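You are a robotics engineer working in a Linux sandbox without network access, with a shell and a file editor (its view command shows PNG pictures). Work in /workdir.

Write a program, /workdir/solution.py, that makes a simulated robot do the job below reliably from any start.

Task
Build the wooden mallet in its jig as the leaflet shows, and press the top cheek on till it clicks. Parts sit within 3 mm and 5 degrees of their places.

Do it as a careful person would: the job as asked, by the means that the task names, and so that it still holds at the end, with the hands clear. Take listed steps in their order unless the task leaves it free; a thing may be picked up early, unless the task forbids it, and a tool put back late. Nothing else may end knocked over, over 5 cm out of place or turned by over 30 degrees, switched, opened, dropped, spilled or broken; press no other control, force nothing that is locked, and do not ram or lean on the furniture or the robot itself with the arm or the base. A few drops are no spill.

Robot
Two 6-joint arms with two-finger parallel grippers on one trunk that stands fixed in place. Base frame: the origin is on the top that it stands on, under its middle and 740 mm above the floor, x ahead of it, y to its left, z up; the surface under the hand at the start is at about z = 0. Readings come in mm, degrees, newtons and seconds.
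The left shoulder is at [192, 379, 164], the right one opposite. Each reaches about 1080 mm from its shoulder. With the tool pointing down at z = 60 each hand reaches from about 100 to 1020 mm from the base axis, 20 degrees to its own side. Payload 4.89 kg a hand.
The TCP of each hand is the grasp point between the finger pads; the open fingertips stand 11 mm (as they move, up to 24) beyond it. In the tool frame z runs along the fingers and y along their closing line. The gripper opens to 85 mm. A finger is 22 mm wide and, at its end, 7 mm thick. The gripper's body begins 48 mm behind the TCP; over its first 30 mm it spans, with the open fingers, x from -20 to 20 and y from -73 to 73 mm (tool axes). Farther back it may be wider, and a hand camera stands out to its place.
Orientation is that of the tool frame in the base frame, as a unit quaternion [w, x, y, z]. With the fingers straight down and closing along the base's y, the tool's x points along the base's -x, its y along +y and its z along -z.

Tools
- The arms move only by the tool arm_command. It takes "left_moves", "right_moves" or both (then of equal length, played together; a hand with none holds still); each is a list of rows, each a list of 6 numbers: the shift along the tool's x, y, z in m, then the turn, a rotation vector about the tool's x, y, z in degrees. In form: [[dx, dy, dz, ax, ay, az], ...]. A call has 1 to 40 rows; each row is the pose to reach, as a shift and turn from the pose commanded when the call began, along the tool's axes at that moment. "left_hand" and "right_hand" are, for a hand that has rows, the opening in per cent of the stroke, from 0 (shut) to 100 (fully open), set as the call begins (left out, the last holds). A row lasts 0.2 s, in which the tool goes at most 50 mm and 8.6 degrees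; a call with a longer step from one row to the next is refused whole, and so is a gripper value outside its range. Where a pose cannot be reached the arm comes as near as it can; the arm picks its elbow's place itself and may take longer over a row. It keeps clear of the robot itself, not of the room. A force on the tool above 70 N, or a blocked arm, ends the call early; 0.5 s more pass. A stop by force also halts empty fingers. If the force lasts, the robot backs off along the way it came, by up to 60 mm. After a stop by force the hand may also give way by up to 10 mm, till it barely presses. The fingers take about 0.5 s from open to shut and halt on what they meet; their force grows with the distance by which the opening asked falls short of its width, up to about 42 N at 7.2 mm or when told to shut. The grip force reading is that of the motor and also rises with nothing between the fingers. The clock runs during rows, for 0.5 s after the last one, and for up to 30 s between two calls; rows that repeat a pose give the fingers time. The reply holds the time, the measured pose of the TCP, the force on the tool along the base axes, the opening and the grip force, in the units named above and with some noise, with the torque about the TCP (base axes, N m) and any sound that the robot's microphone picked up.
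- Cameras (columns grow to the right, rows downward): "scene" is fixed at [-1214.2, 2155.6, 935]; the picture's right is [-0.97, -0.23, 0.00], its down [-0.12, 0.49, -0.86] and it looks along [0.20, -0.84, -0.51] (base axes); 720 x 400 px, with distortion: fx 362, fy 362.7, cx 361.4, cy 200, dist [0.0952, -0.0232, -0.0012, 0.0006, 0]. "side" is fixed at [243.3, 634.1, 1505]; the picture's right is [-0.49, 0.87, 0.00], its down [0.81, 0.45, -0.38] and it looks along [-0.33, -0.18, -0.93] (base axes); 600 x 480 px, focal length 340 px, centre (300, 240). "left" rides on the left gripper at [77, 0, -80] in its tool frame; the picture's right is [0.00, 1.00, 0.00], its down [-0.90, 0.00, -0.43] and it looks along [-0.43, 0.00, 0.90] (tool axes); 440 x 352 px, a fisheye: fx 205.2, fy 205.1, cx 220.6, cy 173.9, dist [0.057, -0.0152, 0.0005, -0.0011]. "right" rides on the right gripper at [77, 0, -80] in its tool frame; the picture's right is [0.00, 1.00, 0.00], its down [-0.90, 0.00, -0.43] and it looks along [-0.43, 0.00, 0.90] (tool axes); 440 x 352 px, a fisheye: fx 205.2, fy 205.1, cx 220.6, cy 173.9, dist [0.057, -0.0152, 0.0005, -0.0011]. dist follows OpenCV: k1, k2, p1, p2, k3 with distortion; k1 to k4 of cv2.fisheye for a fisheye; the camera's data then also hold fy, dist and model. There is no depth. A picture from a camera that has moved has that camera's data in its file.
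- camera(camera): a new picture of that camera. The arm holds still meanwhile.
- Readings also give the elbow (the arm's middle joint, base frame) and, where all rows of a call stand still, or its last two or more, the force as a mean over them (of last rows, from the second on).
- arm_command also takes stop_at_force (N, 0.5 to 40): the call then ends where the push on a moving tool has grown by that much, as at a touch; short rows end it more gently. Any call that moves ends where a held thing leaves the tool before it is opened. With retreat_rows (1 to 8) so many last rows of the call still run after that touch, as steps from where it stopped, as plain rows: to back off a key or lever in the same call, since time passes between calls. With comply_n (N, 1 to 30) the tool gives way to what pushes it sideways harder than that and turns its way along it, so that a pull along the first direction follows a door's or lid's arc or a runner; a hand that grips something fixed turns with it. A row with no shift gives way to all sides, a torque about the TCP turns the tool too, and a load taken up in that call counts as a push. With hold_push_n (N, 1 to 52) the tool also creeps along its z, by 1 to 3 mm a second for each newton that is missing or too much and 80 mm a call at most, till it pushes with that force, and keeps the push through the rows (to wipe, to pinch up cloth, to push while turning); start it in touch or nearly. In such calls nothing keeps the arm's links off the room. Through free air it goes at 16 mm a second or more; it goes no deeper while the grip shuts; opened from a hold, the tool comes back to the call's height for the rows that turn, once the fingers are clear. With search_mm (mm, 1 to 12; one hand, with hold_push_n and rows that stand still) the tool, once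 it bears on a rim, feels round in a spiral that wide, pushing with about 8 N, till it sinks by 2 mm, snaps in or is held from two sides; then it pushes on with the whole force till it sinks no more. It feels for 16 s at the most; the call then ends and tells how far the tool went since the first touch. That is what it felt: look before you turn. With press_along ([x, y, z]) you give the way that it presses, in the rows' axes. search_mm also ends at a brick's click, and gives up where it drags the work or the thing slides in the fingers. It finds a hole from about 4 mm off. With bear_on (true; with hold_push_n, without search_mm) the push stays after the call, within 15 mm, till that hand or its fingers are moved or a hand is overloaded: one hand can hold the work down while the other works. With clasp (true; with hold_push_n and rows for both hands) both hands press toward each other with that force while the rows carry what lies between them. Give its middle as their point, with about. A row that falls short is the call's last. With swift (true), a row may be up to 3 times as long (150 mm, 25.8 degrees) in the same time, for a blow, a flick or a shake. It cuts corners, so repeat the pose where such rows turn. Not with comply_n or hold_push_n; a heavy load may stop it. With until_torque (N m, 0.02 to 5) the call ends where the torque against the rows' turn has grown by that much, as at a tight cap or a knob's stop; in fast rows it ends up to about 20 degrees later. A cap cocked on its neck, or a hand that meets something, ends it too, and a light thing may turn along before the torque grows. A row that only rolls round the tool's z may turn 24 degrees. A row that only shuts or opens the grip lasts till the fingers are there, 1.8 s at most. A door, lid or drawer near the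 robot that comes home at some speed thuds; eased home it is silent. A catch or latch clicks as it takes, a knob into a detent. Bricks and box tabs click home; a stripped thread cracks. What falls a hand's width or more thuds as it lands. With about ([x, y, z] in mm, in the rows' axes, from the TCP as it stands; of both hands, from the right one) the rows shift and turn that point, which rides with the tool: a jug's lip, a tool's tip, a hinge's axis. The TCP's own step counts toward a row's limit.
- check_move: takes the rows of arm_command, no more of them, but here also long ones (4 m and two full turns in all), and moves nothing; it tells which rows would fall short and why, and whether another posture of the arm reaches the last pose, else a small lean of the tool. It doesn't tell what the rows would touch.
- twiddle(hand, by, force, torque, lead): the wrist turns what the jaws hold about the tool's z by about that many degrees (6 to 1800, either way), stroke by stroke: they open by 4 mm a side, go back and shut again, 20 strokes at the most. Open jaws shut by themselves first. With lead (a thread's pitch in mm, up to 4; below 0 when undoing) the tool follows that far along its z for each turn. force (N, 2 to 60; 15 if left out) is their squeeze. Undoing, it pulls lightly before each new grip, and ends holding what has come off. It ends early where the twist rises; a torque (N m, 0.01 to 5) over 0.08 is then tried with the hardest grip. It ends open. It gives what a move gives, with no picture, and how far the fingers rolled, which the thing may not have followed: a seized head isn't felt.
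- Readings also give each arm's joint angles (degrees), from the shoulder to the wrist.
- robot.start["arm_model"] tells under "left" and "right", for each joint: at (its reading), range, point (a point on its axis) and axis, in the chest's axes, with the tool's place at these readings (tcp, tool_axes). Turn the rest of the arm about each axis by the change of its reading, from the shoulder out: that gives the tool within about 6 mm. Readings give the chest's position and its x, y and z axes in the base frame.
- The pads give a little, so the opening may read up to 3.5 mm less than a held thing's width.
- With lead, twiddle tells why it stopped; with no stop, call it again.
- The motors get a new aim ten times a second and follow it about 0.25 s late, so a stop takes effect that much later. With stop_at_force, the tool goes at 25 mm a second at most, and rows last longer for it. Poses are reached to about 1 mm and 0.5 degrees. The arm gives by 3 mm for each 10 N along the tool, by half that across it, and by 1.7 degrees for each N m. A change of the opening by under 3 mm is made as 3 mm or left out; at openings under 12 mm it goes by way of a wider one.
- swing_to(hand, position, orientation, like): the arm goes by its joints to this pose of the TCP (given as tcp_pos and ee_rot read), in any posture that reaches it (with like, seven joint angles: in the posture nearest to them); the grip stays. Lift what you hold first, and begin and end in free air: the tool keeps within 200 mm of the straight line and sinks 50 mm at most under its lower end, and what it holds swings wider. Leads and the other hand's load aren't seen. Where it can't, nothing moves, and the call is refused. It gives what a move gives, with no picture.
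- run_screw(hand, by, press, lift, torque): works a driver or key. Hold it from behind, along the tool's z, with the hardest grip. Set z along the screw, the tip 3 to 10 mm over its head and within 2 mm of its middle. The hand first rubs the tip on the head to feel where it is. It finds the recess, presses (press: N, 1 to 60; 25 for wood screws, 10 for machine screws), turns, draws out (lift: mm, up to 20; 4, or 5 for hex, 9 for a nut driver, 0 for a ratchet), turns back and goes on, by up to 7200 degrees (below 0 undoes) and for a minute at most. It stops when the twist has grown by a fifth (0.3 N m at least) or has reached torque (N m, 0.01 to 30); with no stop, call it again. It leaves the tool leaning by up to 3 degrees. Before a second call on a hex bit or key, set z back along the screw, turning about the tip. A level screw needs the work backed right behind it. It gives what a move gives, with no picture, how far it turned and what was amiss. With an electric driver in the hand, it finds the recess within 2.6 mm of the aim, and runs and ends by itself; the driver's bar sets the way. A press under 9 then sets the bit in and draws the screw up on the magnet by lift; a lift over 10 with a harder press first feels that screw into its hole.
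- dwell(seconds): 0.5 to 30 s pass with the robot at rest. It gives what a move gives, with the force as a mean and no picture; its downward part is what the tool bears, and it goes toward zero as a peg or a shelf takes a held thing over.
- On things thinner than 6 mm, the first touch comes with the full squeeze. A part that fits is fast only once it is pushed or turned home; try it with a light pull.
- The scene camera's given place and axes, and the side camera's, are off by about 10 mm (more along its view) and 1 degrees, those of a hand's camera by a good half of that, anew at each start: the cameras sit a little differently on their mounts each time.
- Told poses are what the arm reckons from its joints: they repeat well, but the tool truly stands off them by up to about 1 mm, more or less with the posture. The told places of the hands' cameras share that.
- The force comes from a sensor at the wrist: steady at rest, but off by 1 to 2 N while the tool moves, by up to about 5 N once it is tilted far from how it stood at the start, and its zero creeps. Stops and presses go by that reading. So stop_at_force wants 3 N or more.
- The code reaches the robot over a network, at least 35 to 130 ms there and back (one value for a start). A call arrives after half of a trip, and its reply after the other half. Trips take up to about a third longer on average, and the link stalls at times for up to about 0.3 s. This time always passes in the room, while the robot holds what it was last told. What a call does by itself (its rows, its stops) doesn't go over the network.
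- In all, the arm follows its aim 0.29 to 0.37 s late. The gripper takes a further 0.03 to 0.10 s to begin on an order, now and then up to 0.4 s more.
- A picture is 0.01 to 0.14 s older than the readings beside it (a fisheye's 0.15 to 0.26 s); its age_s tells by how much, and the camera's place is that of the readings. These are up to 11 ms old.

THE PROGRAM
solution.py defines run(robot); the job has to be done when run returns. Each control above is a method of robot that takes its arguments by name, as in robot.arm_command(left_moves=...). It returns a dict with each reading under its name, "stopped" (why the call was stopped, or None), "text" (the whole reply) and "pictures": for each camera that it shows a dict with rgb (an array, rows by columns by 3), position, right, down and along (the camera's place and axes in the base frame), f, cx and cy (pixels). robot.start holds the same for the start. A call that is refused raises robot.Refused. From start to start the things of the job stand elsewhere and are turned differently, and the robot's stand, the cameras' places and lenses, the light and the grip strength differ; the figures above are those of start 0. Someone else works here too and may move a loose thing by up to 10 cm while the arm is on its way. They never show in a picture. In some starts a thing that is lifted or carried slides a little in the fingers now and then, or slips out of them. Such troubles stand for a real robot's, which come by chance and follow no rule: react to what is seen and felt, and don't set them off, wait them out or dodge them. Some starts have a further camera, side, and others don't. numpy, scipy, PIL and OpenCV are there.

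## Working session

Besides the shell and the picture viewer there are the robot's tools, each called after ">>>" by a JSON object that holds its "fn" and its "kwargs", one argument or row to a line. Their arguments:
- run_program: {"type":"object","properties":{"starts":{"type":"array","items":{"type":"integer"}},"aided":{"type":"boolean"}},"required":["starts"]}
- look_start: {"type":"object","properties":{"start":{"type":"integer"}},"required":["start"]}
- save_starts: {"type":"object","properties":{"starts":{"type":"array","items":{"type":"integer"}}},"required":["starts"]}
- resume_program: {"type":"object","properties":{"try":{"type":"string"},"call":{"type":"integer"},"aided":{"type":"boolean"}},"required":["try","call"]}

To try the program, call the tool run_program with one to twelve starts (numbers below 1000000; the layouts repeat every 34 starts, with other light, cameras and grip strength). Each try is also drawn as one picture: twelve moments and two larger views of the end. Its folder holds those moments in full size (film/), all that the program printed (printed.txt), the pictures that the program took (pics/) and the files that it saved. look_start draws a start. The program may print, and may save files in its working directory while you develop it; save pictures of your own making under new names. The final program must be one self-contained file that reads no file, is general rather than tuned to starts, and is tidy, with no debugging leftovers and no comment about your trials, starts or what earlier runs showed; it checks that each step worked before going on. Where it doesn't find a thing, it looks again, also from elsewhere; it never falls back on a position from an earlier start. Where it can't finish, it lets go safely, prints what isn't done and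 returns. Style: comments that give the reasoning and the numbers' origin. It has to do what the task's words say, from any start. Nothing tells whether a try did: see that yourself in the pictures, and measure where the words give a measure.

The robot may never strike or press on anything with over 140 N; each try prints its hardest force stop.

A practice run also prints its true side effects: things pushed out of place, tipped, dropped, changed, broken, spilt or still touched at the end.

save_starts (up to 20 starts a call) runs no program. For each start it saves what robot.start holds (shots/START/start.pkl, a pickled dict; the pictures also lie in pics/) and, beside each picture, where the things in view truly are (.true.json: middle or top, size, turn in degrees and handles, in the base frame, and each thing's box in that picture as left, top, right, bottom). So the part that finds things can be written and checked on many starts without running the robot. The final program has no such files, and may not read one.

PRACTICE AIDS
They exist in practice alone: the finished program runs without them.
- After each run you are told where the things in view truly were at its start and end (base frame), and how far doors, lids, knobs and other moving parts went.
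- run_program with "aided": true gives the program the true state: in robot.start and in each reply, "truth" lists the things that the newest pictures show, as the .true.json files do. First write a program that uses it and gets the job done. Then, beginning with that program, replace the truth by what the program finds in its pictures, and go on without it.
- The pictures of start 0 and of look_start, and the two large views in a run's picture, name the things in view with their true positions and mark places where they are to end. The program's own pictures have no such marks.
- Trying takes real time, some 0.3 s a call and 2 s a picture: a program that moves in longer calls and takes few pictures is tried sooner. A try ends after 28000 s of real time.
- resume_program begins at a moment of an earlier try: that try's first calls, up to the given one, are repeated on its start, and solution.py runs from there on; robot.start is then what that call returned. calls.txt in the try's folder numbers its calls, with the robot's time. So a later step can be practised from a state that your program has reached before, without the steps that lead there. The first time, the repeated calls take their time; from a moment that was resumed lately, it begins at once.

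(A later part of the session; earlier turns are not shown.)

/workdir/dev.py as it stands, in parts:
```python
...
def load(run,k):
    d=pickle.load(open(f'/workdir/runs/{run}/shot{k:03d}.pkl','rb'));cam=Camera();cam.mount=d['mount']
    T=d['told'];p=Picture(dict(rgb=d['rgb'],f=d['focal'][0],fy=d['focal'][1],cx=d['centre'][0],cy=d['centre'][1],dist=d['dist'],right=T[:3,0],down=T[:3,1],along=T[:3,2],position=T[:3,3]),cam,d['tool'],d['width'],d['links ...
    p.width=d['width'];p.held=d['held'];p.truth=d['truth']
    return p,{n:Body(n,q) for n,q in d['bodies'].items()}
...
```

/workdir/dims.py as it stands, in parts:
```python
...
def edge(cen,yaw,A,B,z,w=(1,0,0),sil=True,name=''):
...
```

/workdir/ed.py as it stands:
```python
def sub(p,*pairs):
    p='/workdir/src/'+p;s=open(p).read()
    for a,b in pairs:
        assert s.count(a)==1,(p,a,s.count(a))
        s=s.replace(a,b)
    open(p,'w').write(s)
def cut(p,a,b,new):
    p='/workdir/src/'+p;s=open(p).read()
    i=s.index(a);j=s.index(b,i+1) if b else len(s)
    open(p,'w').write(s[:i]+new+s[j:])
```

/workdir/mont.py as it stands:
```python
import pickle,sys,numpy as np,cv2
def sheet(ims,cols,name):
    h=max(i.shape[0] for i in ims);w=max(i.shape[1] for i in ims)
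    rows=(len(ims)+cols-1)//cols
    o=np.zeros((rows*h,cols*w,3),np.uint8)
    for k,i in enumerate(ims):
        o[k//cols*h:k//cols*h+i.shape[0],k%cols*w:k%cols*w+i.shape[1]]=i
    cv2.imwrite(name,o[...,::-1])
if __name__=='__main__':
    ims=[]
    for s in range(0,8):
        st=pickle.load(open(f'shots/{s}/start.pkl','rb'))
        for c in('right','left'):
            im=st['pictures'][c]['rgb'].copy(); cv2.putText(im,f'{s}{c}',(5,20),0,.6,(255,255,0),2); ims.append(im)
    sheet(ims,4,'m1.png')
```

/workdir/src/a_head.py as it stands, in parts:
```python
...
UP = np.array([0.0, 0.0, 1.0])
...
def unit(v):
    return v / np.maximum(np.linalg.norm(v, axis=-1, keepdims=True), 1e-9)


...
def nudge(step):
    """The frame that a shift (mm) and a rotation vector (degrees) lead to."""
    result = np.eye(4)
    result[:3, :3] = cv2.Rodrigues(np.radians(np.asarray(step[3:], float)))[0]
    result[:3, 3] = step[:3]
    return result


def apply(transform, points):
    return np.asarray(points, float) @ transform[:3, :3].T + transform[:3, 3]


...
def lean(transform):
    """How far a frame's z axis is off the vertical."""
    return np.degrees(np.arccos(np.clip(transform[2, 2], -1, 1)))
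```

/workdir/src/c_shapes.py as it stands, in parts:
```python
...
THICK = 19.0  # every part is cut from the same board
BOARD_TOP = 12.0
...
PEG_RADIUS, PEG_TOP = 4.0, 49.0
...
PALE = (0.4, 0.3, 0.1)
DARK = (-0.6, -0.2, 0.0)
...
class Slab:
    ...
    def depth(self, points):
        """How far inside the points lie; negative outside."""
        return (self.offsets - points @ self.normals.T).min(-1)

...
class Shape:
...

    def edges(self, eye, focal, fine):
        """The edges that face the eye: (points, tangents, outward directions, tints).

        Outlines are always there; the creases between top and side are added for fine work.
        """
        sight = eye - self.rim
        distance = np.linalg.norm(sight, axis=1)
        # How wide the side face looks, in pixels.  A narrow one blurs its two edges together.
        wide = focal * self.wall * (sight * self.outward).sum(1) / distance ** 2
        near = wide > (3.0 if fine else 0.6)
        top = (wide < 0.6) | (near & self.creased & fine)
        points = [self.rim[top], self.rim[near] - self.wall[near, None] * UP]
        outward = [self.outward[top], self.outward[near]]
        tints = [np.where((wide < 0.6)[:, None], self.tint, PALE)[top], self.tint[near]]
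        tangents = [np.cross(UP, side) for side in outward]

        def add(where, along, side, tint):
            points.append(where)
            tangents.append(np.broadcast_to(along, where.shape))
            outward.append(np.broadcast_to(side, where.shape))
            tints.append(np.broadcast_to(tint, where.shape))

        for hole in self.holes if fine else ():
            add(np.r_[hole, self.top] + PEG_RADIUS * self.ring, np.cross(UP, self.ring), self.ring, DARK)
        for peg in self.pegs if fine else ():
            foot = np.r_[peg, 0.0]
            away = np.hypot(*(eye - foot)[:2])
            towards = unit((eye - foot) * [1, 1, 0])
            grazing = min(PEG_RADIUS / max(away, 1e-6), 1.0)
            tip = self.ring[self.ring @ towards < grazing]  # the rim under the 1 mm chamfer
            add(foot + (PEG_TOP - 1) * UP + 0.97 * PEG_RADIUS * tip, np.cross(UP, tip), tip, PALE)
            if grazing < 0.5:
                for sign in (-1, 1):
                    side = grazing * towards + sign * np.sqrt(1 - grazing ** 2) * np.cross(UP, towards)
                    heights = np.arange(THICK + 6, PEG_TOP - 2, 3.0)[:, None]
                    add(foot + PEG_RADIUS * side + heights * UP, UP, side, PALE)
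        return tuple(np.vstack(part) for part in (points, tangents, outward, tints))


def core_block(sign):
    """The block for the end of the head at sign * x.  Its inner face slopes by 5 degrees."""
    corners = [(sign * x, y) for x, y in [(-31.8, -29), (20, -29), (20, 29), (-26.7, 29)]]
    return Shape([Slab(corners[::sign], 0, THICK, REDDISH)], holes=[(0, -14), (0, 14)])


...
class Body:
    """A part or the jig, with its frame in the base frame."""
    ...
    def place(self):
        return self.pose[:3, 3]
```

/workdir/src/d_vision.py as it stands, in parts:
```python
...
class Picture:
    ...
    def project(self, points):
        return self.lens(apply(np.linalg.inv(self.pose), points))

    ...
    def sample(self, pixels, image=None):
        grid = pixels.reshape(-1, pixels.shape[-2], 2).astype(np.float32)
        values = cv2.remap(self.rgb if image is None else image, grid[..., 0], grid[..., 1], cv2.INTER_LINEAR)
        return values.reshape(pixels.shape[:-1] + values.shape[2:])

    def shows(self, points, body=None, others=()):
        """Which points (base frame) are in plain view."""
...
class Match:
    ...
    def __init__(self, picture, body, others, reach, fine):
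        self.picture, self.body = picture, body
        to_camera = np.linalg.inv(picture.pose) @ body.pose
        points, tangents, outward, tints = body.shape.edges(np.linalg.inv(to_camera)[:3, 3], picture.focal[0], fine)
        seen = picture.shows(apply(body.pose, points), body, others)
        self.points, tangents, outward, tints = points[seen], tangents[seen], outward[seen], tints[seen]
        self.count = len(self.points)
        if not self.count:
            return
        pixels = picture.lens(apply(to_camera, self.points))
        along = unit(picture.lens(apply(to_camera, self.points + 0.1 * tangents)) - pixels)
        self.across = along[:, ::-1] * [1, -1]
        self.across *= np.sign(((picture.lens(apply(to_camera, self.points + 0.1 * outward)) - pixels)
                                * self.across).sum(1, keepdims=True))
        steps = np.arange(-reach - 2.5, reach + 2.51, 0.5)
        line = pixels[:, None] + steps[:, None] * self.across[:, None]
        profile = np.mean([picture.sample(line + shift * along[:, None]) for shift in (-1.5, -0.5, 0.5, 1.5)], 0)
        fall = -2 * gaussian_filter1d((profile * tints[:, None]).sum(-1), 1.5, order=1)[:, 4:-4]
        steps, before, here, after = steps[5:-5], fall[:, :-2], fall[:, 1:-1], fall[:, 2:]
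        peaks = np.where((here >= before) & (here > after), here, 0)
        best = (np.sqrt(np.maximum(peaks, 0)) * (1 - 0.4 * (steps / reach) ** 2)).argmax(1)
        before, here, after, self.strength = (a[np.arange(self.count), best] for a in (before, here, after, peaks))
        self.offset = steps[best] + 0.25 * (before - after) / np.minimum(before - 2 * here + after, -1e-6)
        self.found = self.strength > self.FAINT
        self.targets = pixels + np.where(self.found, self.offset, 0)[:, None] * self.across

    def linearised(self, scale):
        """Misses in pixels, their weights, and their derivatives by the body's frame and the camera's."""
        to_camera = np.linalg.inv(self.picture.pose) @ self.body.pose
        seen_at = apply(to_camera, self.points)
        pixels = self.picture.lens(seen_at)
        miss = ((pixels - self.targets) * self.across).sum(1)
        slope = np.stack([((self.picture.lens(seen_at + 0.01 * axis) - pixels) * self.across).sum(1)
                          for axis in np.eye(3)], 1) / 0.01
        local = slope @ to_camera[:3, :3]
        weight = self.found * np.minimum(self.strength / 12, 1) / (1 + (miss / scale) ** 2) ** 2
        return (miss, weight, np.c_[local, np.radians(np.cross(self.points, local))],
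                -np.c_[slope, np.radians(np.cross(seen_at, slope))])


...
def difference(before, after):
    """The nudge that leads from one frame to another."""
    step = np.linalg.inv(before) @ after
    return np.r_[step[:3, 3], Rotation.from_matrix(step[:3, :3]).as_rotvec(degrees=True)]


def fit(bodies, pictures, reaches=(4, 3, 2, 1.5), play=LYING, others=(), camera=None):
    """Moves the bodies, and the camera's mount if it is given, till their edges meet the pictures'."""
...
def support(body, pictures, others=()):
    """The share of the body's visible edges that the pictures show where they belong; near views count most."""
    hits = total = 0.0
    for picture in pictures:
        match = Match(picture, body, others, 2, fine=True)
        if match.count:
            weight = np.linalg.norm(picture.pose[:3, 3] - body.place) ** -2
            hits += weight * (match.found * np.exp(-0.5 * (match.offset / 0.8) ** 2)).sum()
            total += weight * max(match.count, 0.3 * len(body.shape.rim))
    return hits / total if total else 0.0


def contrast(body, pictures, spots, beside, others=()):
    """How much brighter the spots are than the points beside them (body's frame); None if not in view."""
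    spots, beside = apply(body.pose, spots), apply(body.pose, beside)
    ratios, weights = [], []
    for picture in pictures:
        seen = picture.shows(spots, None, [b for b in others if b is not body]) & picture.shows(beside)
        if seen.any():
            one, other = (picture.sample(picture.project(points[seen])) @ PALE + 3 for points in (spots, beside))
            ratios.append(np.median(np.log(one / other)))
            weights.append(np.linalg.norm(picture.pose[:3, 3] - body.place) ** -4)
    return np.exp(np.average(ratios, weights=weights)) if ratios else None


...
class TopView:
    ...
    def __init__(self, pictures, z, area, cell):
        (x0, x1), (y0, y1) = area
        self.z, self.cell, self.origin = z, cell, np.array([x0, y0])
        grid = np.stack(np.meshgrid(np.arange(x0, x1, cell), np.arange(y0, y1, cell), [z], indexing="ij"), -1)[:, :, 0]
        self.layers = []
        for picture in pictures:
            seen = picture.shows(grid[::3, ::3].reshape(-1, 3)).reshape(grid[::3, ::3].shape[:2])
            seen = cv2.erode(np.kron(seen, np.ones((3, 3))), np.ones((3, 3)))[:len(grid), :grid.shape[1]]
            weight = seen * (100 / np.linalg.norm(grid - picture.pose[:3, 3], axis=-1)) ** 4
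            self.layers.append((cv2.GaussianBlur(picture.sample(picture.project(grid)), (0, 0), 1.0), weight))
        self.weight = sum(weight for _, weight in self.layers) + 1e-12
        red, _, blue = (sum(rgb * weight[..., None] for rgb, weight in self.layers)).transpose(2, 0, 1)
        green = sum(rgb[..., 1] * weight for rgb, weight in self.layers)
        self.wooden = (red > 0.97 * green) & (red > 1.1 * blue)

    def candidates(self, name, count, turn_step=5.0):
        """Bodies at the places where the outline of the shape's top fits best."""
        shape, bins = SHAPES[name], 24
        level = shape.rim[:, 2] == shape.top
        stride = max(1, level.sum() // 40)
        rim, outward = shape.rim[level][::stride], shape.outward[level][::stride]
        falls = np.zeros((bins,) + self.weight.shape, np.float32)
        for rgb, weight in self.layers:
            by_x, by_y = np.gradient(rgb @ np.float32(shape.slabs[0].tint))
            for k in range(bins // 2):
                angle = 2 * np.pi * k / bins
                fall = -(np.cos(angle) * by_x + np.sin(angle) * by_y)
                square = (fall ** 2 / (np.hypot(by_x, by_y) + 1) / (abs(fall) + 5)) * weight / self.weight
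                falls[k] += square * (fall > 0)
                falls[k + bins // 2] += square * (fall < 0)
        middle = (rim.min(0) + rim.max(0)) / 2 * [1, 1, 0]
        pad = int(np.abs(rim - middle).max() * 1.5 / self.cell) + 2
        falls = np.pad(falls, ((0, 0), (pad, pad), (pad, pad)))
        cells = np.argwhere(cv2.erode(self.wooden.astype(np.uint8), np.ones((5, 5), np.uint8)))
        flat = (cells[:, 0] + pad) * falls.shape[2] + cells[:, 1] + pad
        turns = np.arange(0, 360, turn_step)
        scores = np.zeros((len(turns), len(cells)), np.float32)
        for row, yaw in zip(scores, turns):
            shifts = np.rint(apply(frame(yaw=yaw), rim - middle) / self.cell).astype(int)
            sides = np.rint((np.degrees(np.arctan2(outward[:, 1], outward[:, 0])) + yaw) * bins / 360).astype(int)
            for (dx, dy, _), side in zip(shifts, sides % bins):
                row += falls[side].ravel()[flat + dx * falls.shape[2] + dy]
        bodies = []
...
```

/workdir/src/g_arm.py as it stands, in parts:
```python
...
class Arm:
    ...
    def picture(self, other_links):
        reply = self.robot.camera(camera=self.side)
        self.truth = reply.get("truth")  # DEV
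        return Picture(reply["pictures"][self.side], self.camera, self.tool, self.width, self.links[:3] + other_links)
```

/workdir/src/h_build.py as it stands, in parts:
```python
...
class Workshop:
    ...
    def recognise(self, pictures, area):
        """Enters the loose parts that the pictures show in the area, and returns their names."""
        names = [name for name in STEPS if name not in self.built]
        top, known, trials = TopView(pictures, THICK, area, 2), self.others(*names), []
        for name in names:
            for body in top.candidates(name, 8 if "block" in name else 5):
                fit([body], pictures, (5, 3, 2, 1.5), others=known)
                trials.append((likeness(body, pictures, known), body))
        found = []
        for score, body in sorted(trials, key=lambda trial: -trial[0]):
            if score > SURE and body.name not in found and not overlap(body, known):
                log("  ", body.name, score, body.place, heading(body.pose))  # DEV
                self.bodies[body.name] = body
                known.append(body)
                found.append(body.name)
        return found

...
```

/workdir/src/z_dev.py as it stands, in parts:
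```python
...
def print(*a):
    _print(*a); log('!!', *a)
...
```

View /workdir/m1.png

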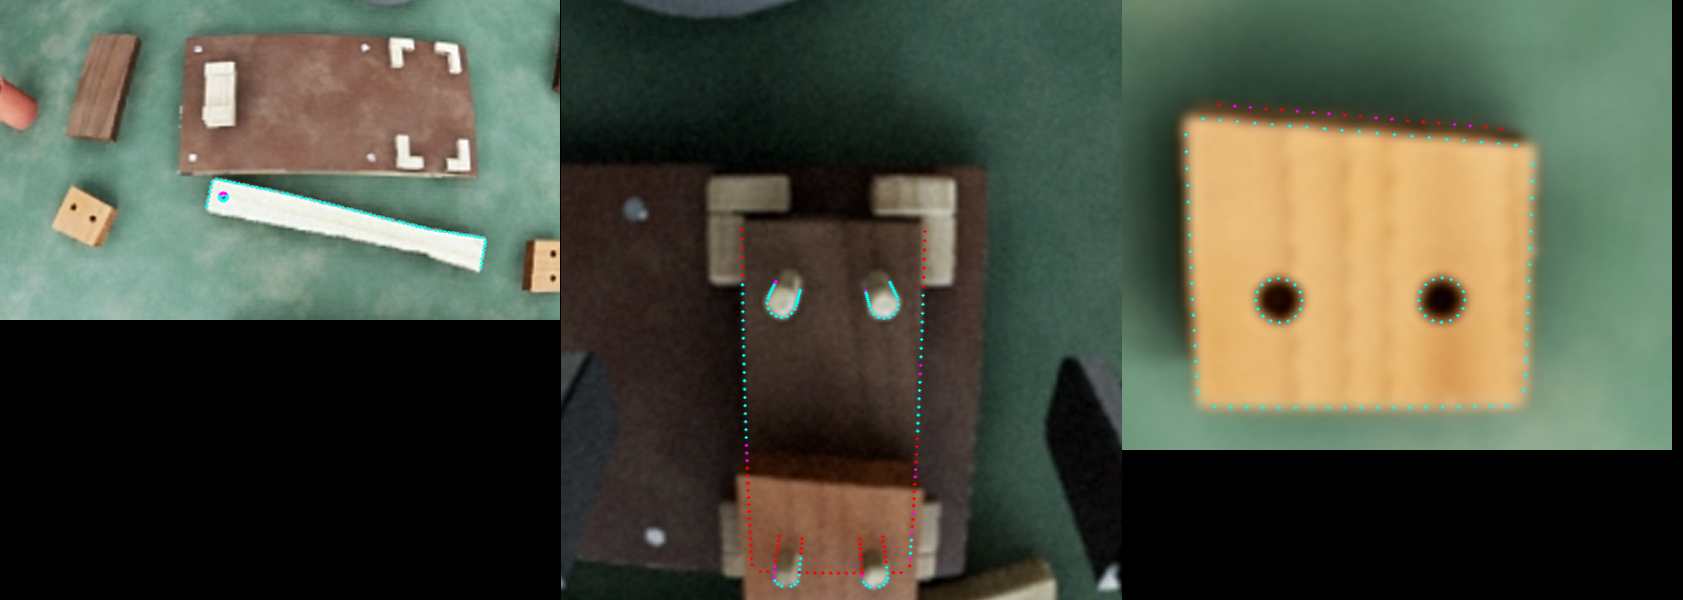

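```bash
cd /workdir && python3 - <<'E'
from ed import *
cut('c_shapes.py','    def edges(self','def core_block','''    def edges(self, eye, focal, fine):
        """The edges that face the eye: (points, tangents, outward directions, tints, weights).

        Outlines are always there; the creases between top and side are added for fine work.
        """
        rows = []

        def add(points, outward, tint, weight=1.0, tangents=None):
            tangents = np.cross(UP, outward) if tangents is None else tangents
            rows.append([*np.broadcast_arrays(points, tangents, outward, tint), np.full(len(points), weight)])

        sight = eye - self.rim
        # How wide the side face looks, in pixels.  A narrow one blurs its two edges together.
        wide = focal * self.wall * (sight * self.outward).sum(1) / (sight * sight).sum(1)
        hidden, plain = wide < 0.6, wide > (3.0 if fine else 0.6)
        add(self.rim[hidden], self.outward[hidden], self.tint[hidden])
        # An edge that rests on something lies in its own shadow, and counts less.
        add(self.rim[plain] - self.wall[plain, None] * UP, self.outward[plain], self.tint[plain], 0.35 if fine else 1)
        if fine:
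            add(self.rim[~hidden & self.creased], self.outward[~hidden & self.creased], PALE)
            for hole in self.holes:
                add(np.r_[hole, self.top] + PEG_RADIUS * self.ring, self.ring, DARK)
            for peg in self.pegs:
                foot = np.r_[peg, 0.0]
                towards = unit((eye - foot) * [1, 1, 0])
                grazing = PEG_RADIUS / max(np.hypot(*(eye - foot)[:2]), PEG_RADIUS)
                tip = self.ring[self.ring @ towards < grazing]  # the rim under the 1 mm chamfer
                add(foot + (PEG_TOP - 1) * UP + 0.97 * PEG_RADIUS * tip, tip, PALE)
                for sign in (-1, 1) if grazing < 0.5 else ():
                    side = grazing * towards + sign * np.sqrt(1 - grazing ** 2) * np.cross(UP, towards)
                    heights = np.arange(THICK + 6, PEG_TOP - 2, 3.0)[:, None]
                    add(foot + PEG_RADIUS * side + heights * UP, side, PALE, tangents=UP)
        return [np.concatenate(column) for column in zip(*rows)]


''')
sub('d_vision.py',
('''        points, tangents, outward, tints = body.shape.edges(np.linalg.inv(to_camera)[:3, 3], picture.focal[0], fine)
        seen = picture.shows(apply(body.pose, points), body, others)
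        self.points, tangents, outward, tints = points[seen], tangents[seen], outward[seen], tints[seen]
''','''        edges = body.shape.edges(np.linalg.inv(to_camera)[:3, 3], picture.focal[0], fine)
        seen = picture.shows(apply(body.pose, edges[0]), body, others)
        self.points, tangents, outward, tints, self.weights = (column[seen] for column in edges)
'''),
('''        fall = -2 * gaussian_filter1d((profile * tints[:, None]).sum(-1), 1.5, order=1)[:, 4:-4]
''','''        change = -2 * gaussian_filter1d(profile, 1.5, axis=1, order=1)[:, 4:-4]
        if body.place[2] < BOARD_TOP / 2:
            fall = (change * tints[:, None]).sum(-1)
        else:  # off the mat, the background may be lighter or darker
            fall = 0.55 * np.linalg.norm(change, axis=-1)
'''),
('weight = self.found * np.minimum','weight = self.weights * self.found * np.minimum'),
('(match.found * np.exp(-0.5 * (match.offset / 0.8) ** 2)).sum()','match.weights @ (match.found * np.exp(-0.5 * (match.offset / 0.8) ** 2))'),
('max(match.count, 0.3','max(match.weights.sum(), 0.3'),
('''        self.layers = []
''','''        self.layers, mat = [], 0
'''),
('''            self.layers.append((cv2.GaussianBlur(picture.sample(picture.project(grid)), (0, 0), 1.0), weight))
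''','''            pixels = picture.project(grid)
            self.layers.append((cv2.GaussianBlur(picture.sample(pixels), (0, 0), 1.0), weight))
            mat = mat + weight * picture.sample(pixels, picture.mat())
'''),
('''        red, _, blue = (sum(rgb * weight[..., None] for rgb, weight in self.layers)).transpose(2, 0, 1)
        green = sum(rgb[..., 1] * weight for rgb, weight in self.layers)
        self.wooden = (red > 0.97 * green) & (red > 1.1 * blue)
''','''        # A thing's middle lies in a patch that is not mat, and not far from that patch's edge.
        self.depth = cell * cv2.distanceTransform(np.uint8(mat < 0.5 * self.weight), cv2.DIST_L2, 3)
'''),
('''    def candidates(self, name, count, turn_step=5.0):
        """Bodies at the places where the outline of the shape's top fits best."""''','''    def candidates(self, name, count, turn_step=5.0, taken=()):
        """Bodies at the places where the outline of the shape's top fits best, away from the taken ones."""'''),
('''        cells = np.argwhere(cv2.erode(self.wooden.astype(np.uint8), np.ones((5, 5), np.uint8)))
''','''        cells = np.argwhere((self.depth > 4) & (self.depth < 110))
        for body in taken:
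            local = apply(np.linalg.inv(body.pose), np.c_[self.origin + self.cell * cells, np.zeros(len(cells))])
            cells = cells[np.all([slab.depth(local * [1, 1, 0] + UP) < 0 for slab in body.shape.slabs], 0)]
'''),
('''def contrast(''','''def slid_pose(body, picture, others):
    """Where a held part is now.

    Between the pads it can slide, mostly downwards and by some 6 mm at a time, and pitch.  A close fit
    catches about half of that, so it is started from a grid of such slides.
    """
    closing = body.pose[:3, :3].T @ picture.tool[:3, 1]
    across = np.rint(closing)
    along = np.cross(across, UP)
    play = np.r_[3 * abs(along) + abs(across) + 4 * UP, 4 * abs(across) + 0.3 * abs(along) + 0.5 * UP]
    trials = []
    for shift, drop, pitch in itertools.product((0, -3.5, 3.5), (0, 5, 10), (0, -7, 7)):
        trial = Body(body.name, body.pose @ nudge(np.r_[shift * along - drop * UP, pitch * across]))
        fit([trial], [picture], (3, 2, 1.5), play, others)
        # Of two that fit alike, the smaller slide is the likelier.
        change = difference(body.pose, trial.pose)
        trials.append((support(trial, [picture], others) - 0.004 * np.linalg.norm(change), trial.pose))
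    return max(trials, key=lambda trial: trial[0])


def contrast('''))
sub('h_build.py',('top.candidates(name, 8 if "block" in name else 5)','top.candidates(name, 8 if "block" in name else 6, taken=known)'))
E
cat > t6.py <<'E'
from dev import *
import os
def truth_off(p,b):
    T=p.truth;T=T['things'] if isinstance(T,dict) else T
    c=apply(b.pose,{'pegged cheek':(0,0,24.5),'far block':(-5.9,0,9.5),'near block':(5.9,0,9.5)}.get(b.name,(0,0,9.5)))
    t=min(T,key=lambda t:np.linalg.norm(np.array(t['centre'])-c))
    return (np.array(t['centre'])-c)@b.pose[:3,:3],min(t['tilt'],180-t['tilt'])
if __name__=='__main__':
  for r in sys.argv[1:]:
    ref=None;last=-9
    for k in range(len(glob.glob(f'runs/{r}/shot*.pkl'))):
        p,B=load(r,k)
        if not p.held:continue
        b=B[p.held]
        if k!=last+1:ref=np.linalg.inv(p.tool)@b.pose
        last=k;b.pose=p.tool@ref;o=[x for x in B.values() if x is not b];t=time.time()
        s,pose=slid_pose(b,p,o);d=difference(b.pose,pose);b.pose=pose;ref=np.linalg.inv(p.tool)@pose
        e,tl=truth_off(p,b)
        print(r[9:],k,p.held[:4],f'{s:.2f}',d.round(1),'err',e.round(1),f'{lean(pose):.0f}/{tl}',f'{time.time()-t:.1f}s' if k<14 else '')
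E
python3 t6.py 010_start3 010_start10 010_start2 010_start1 | sed -E 's/ +/ /g; s/\[ /[/g; s/ \]/]/g'
```

```text
3 17 pegg 0.87 [0.2 0.1 -0.8 -0.1 -0.7 0.1] err [-0.7 0.4 1.3] 1/0 
3 18 pegg 0.80 [-0.4 -0.4 -6.7 -0. 0.7 -0.1] err [0.1 0.5 1.] 0/0 
3 19 pegg 0.85 [-0.1 -0.1 0.3 -0. -0. 0.] err [0.1 0.2 1.1] 0/0 
3 20 pegg 0.80 [0.4 0.2 -2. -0.1 -0.1 -0.1] err [-0.4 0.5 0.9] 0/0 
3 21 pegg 0.84 [-0.1 0.1 0. -0.1 0.2 0.2] err [0.4 -0. 0.6] 0/0 
3 22 pegg 0.79 [-0.8 -0.3 1.7 -0. 2. -0.] err [-0.5 0.2 1.8] 2/2 
3 23 pegg 0.82 [-0.3 0.3 0.7 -0. -0.1 0.1] err [-0.2 -0.2 1.3] 2/2 
3 24 pegg 0.84 [0.6 -0.3 2.4 0.1 -2.9 -0.4] err [-0.2 0.2 1.5] 16/16 
3 29 pegg 0.87 [0.2 -0.5 -0.7 -0. -0.4 -0.2] err [-0.4 0.3 1.2] 0/0 
3 30 pegg 0.77 [0. -0.6 0.3 -0.2 0.3 -0.1] err [0. 0.4 0.8] 0/0 
3 31 pegg 0.81 [-0.5 0.3 -0.9 -0. -0. 0.1] err [0.5 -0. 1.7] 0/0 
3 35 far 0.98 [0. 0.4 0.5 0. -0.5 -0.2] err [0.2 -0.4 0.] 1/0 
3 40 far 0.98 [-0.1 0.2 0.2 0. -0.1 0.1] err [0.5 -0.1 0.3] 0/0 
3 41 far 0.97 [0.1 -0.2 0. 0. -0.1 0.] err [0.4 0.1 -0.4] 0/0 
3 42 far 0.98 [-0.2 0.5 -0.3 -0. -0. 0.] err [0.5 -0.4 0.3] 0/0 
3 46 near 0.97 [-0.2 0.2 0.3 0. -0. 0.1] err [-0. -0.4 0.2] 0/0 
3 47 near 0.90 [0.7 0.3 -5.4 0. -4.3 -0.1] err [0.6 -0. -0.4] 4/4 
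3 48 near 0.94 [-0.4 0.1 0.4 0. 0.9 -0.1] err [-0.1 0.1 -0.1] 8/7 
10 13 pegg 0.87 [0. -0.5 -1.6 -0. 0.2 0.1] err [-0.7 -0.2 2.1] 0/0 0.7s
10 14 pegg 0.76 [-0.1 -0.1 -2.2 -0. -0.4 0.] err [-0.3 0.6 0.7] 0/0 
10 15 pegg 0.81 [0.4 -0. 0.2 0.1 -0.9 -0.3] err [-0.4 0.3 1.4] 2/2 
10 16 pegg 0.86 [-1.4 0.2 2.7 0. 7.2 -0.1] err [-0.3 -0. 1.9] 0/0 
10 23 pegg 0.86 [-0.1 -0.4 -1.3 -0.1 -0.2 0.] err [0.1 -0.2 1.8] 0/0 
10 24 pegg 0.78 [-0.3 0.1 -6.9 -0.2 0.8 0.1] err [0.8 -0.5 1.9] 1/0 
10 25 pegg 0.85 [0.1 0.1 0.5 -0.1 -0.1 0.1] err [0.8 -0.8 1.] 1/0 
10 26 pegg 0.80 [1.3 -0.2 2.5 -0.1 -2.1 -0.4] err [0.3 -0.6 2.4] 2/2 
10 27 pegg 0.81 [0.3 0. 1. 0. -0.8 0.2] err [0.3 -0.8 1.4] 4/3 
10 28 pegg 0.85 [-0.8 -0.5 -0.1 -0. 2.6 0.2] err [-0.1 -0.4 1.9] 1/2 
10 29 pegg 0.82 [0.2 0.3 0.5 -0.2 -1.1 0.] err [0.8 -0.8 2.] 3/3 
10 30 pegg 0.80 [0.7 0.1 1.8 0. 0.5 0.] err [0.1 -0.7 1.2] 2/1 
10 33 pegg 0.88 [0. 0.1 -1.1 -0.2 -0.2 0.1] err [-0.2 -0.5 1.6] 0/0 
10 34 pegg 0.80 [0. 0.5 -4.6 -0. 0.6 0.1] err [0.6 -0.9 1.4] 1/1 
10 35 pegg 0.84 [0.1 0.1 0.1 -0.1 -1.7 -0.1] err [0.7 -0. 1.8] 0/0 
10 36 pegg 0.86 [-0.4 -0.3 0.3 -0. 0.3 -0.] err [0.5 -0.4 1.5] 0/0 
10 37 pegg 0.84 [0.5 -0. 0.4 -0.1 -0.1 0.1] err [0.6 -0.7 1.9] 0/0 
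10 38 pegg 0.78 [0.2 -0.1 -0. 0.1 -0.5 -0.2] err [-0.1 -0.6 2.5] 15/15 
10 39 pegg 0.71 [-2.3 0.1 0.8 0.1 11.9 0.1] err [-0.9 -0.3 2.2] 4/4 
10 40 pegg 0.77 [-1.5 -0.2 2.9 -0.3 -3.4 -0.8] err [0. -0.4 2.8] 7/9 
10 45 pegg 0.88 [0.2 0.2 -1.1 -0.1 -0.3 -0.1] err [0. -0.8 1.6] 0/0 
10 46 pegg 0.78 [-0.9 -0.5 -1.8 0.1 0.9 -0.2] err [1. -0.3 3.1] 1/0 
10 47 pegg 0.82 [0.4 -0.3 1.1 -0. -1.1 0.2] err [0.3 -0.6 1.8] 3/3 
10 48 pegg 0.79 [-0.4 0.2 0.2 -0.1 2.2 0.] err [0.4 0.3 2.4] 0/1 
10 49 pegg 0.76 [0.9 -0.1 1.4 -0. -3.2 -0.] err [0.4 -0. 0.9] 4/3 
10 50 pegg 0.78 [0.2 -0.1 1.2 -0. -0.7 0.1] err [0.6 -0.5 1.5] 2/2 
10 51 pegg 0.83 [0.4 0.1 0.5 -0.1 -2.2 -0.1] err [-0.1 -0.2 1.7] 4/4 
2 13 pegg 0.88 [-0.2 0.2 -0.8 0. -0.3 -0.1] err [-0.5 -0.3 1.3] 0/0 0.6s
2 14 pegg 0.73 [-0.4 -0.2 -1.6 -0.1 0.6 0.2] err [0.1 -0.7 2.4] 0/0 
2 15 pegg 0.81 [0.2 0.1 0.9 -0.2 -0.3 -0.1] err [-0.1 -0.2 1.5] 0/0 
2 19 far 0.94 [-0.3 0.4 0.4 0. -0.2 0.] err [0.4 -0.6 0.1] 0/0 
2 24 far 0.94 [-0.2 -0.2 0.5 0. -0.2 -0.] err [0.7 0. 0.] 0/0 
2 25 far 0.90 [0.2 0.3 -0.9 -0. 0.6 -0.1] err [-0. -0.3 0.2] 0/0 
2 26 far 0.91 [-0.2 -0.4 0.1 -0. -0.5 0.1] err [0. -0.2 0.5] 0/0 
2 30 near 0.95 [-0.7 0.1 0.4 0. -0. -0.1] err [1. 0.6 0.1] 0/0 
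2 35 near 0.96 [-0.1 0. 0.4 0. -0.2 -0.] err [-0.1 0.2 0.1] 0/0 
2 36 near 0.86 [0.1 -0.1 -0.4 -0. 0.1 0.] err [0.1 0. -0.2] 0/0 
2 37 near 0.93 [-0.1 0.1 0.3 -0. -0.2 0.] err [0.1 -0.2 -0.7] 0/0 
2 42 hand 0.95 [0.4 1.1 0.2 -0.3 0. -0.1] err [0.2 -1.6 -0.7] 0/0 
2 43 hand 0.91 [0.8 -2.7 -0.9 1. 0. 0.2] err [-0.9 1.4 1.1] 1/0 
2 44 hand 0.95 [-0.2 0.9 0.2 -0.6 -0. -0.1] err [-0.9 0.4 0.3] 1/1 
1 13 pegg 0.85 [-0.1 0.8 -0.9 -0. -0.5 -0.3] err [-0.7 -0.2 1.4] 0/0 0.6s
1 14 pegg 0.83 [-0.3 0.2 -0.5 0. 0.7 -0.1] err [0.1 -0.3 1.8] 0/0 
1 15 pegg 0.80 [-0.3 -0.5 -0.5 0. -0.2 0.1] err [0. -0. 2.3] 0/0 
1 19 far 0.75 [0. -0. 0.1 0. -0.5 -0.] err [0.2 -0.1 0.5] 1/0 
1 20 far 0.88 [0.3 -0.1 -0.1 0. 0.2 0.] err [-0.1 0.2 -0.1] 0/0 
1 21 far 0.94 [-0. 0.3 -0.4 -0. 0.3 -0.] err [-0.1 0.5 0.4] 0/0 
1 25 near 0.97 [-0.5 -0.1 0. 0. -0.1 0.1] err [0.2 -0.3 0.5] 0/0 
1 26 near 0.94 [-0.1 -0.5 0. 0. 0.4 0.] err [0.7 0.2 0.6] 0/0 
1 27 near 0.95 [0.3 0.1 -0.1 -0. -0.5 0.] err [0.3 -0.2 -0.2] 0/0 
1 32 hand 0.97 [0.2 -0.4 0.1 1. 0. -0.] err [-0.1 2.1 -0.6] 1/0 
1 33 hand 0.93 [0.4 2.8 -2.5 0.8 0. 0.] err [-0.7 -0.5 2.2] 2/0 
1 34 hand 0.95 [0.1 0.1 -0.2 1. 0. -0.] err [-0. -0.7 2.8] 3/0 
1 38 top 0.95 [-0.1 -0.1 -0.1 0. -0. -0.2] err [0. 0.5 0.6] 0/0 
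1 39 top 0.88 [0.2 -0.2 -0.5 0. -0.1 -0.] err [0.4 0.1 0.1] 0/0 
1 40 top 0.86 [-0. -0. 0.3 0. -0. -0.] err [0.3 -0.1 0.3] 0/0 
```

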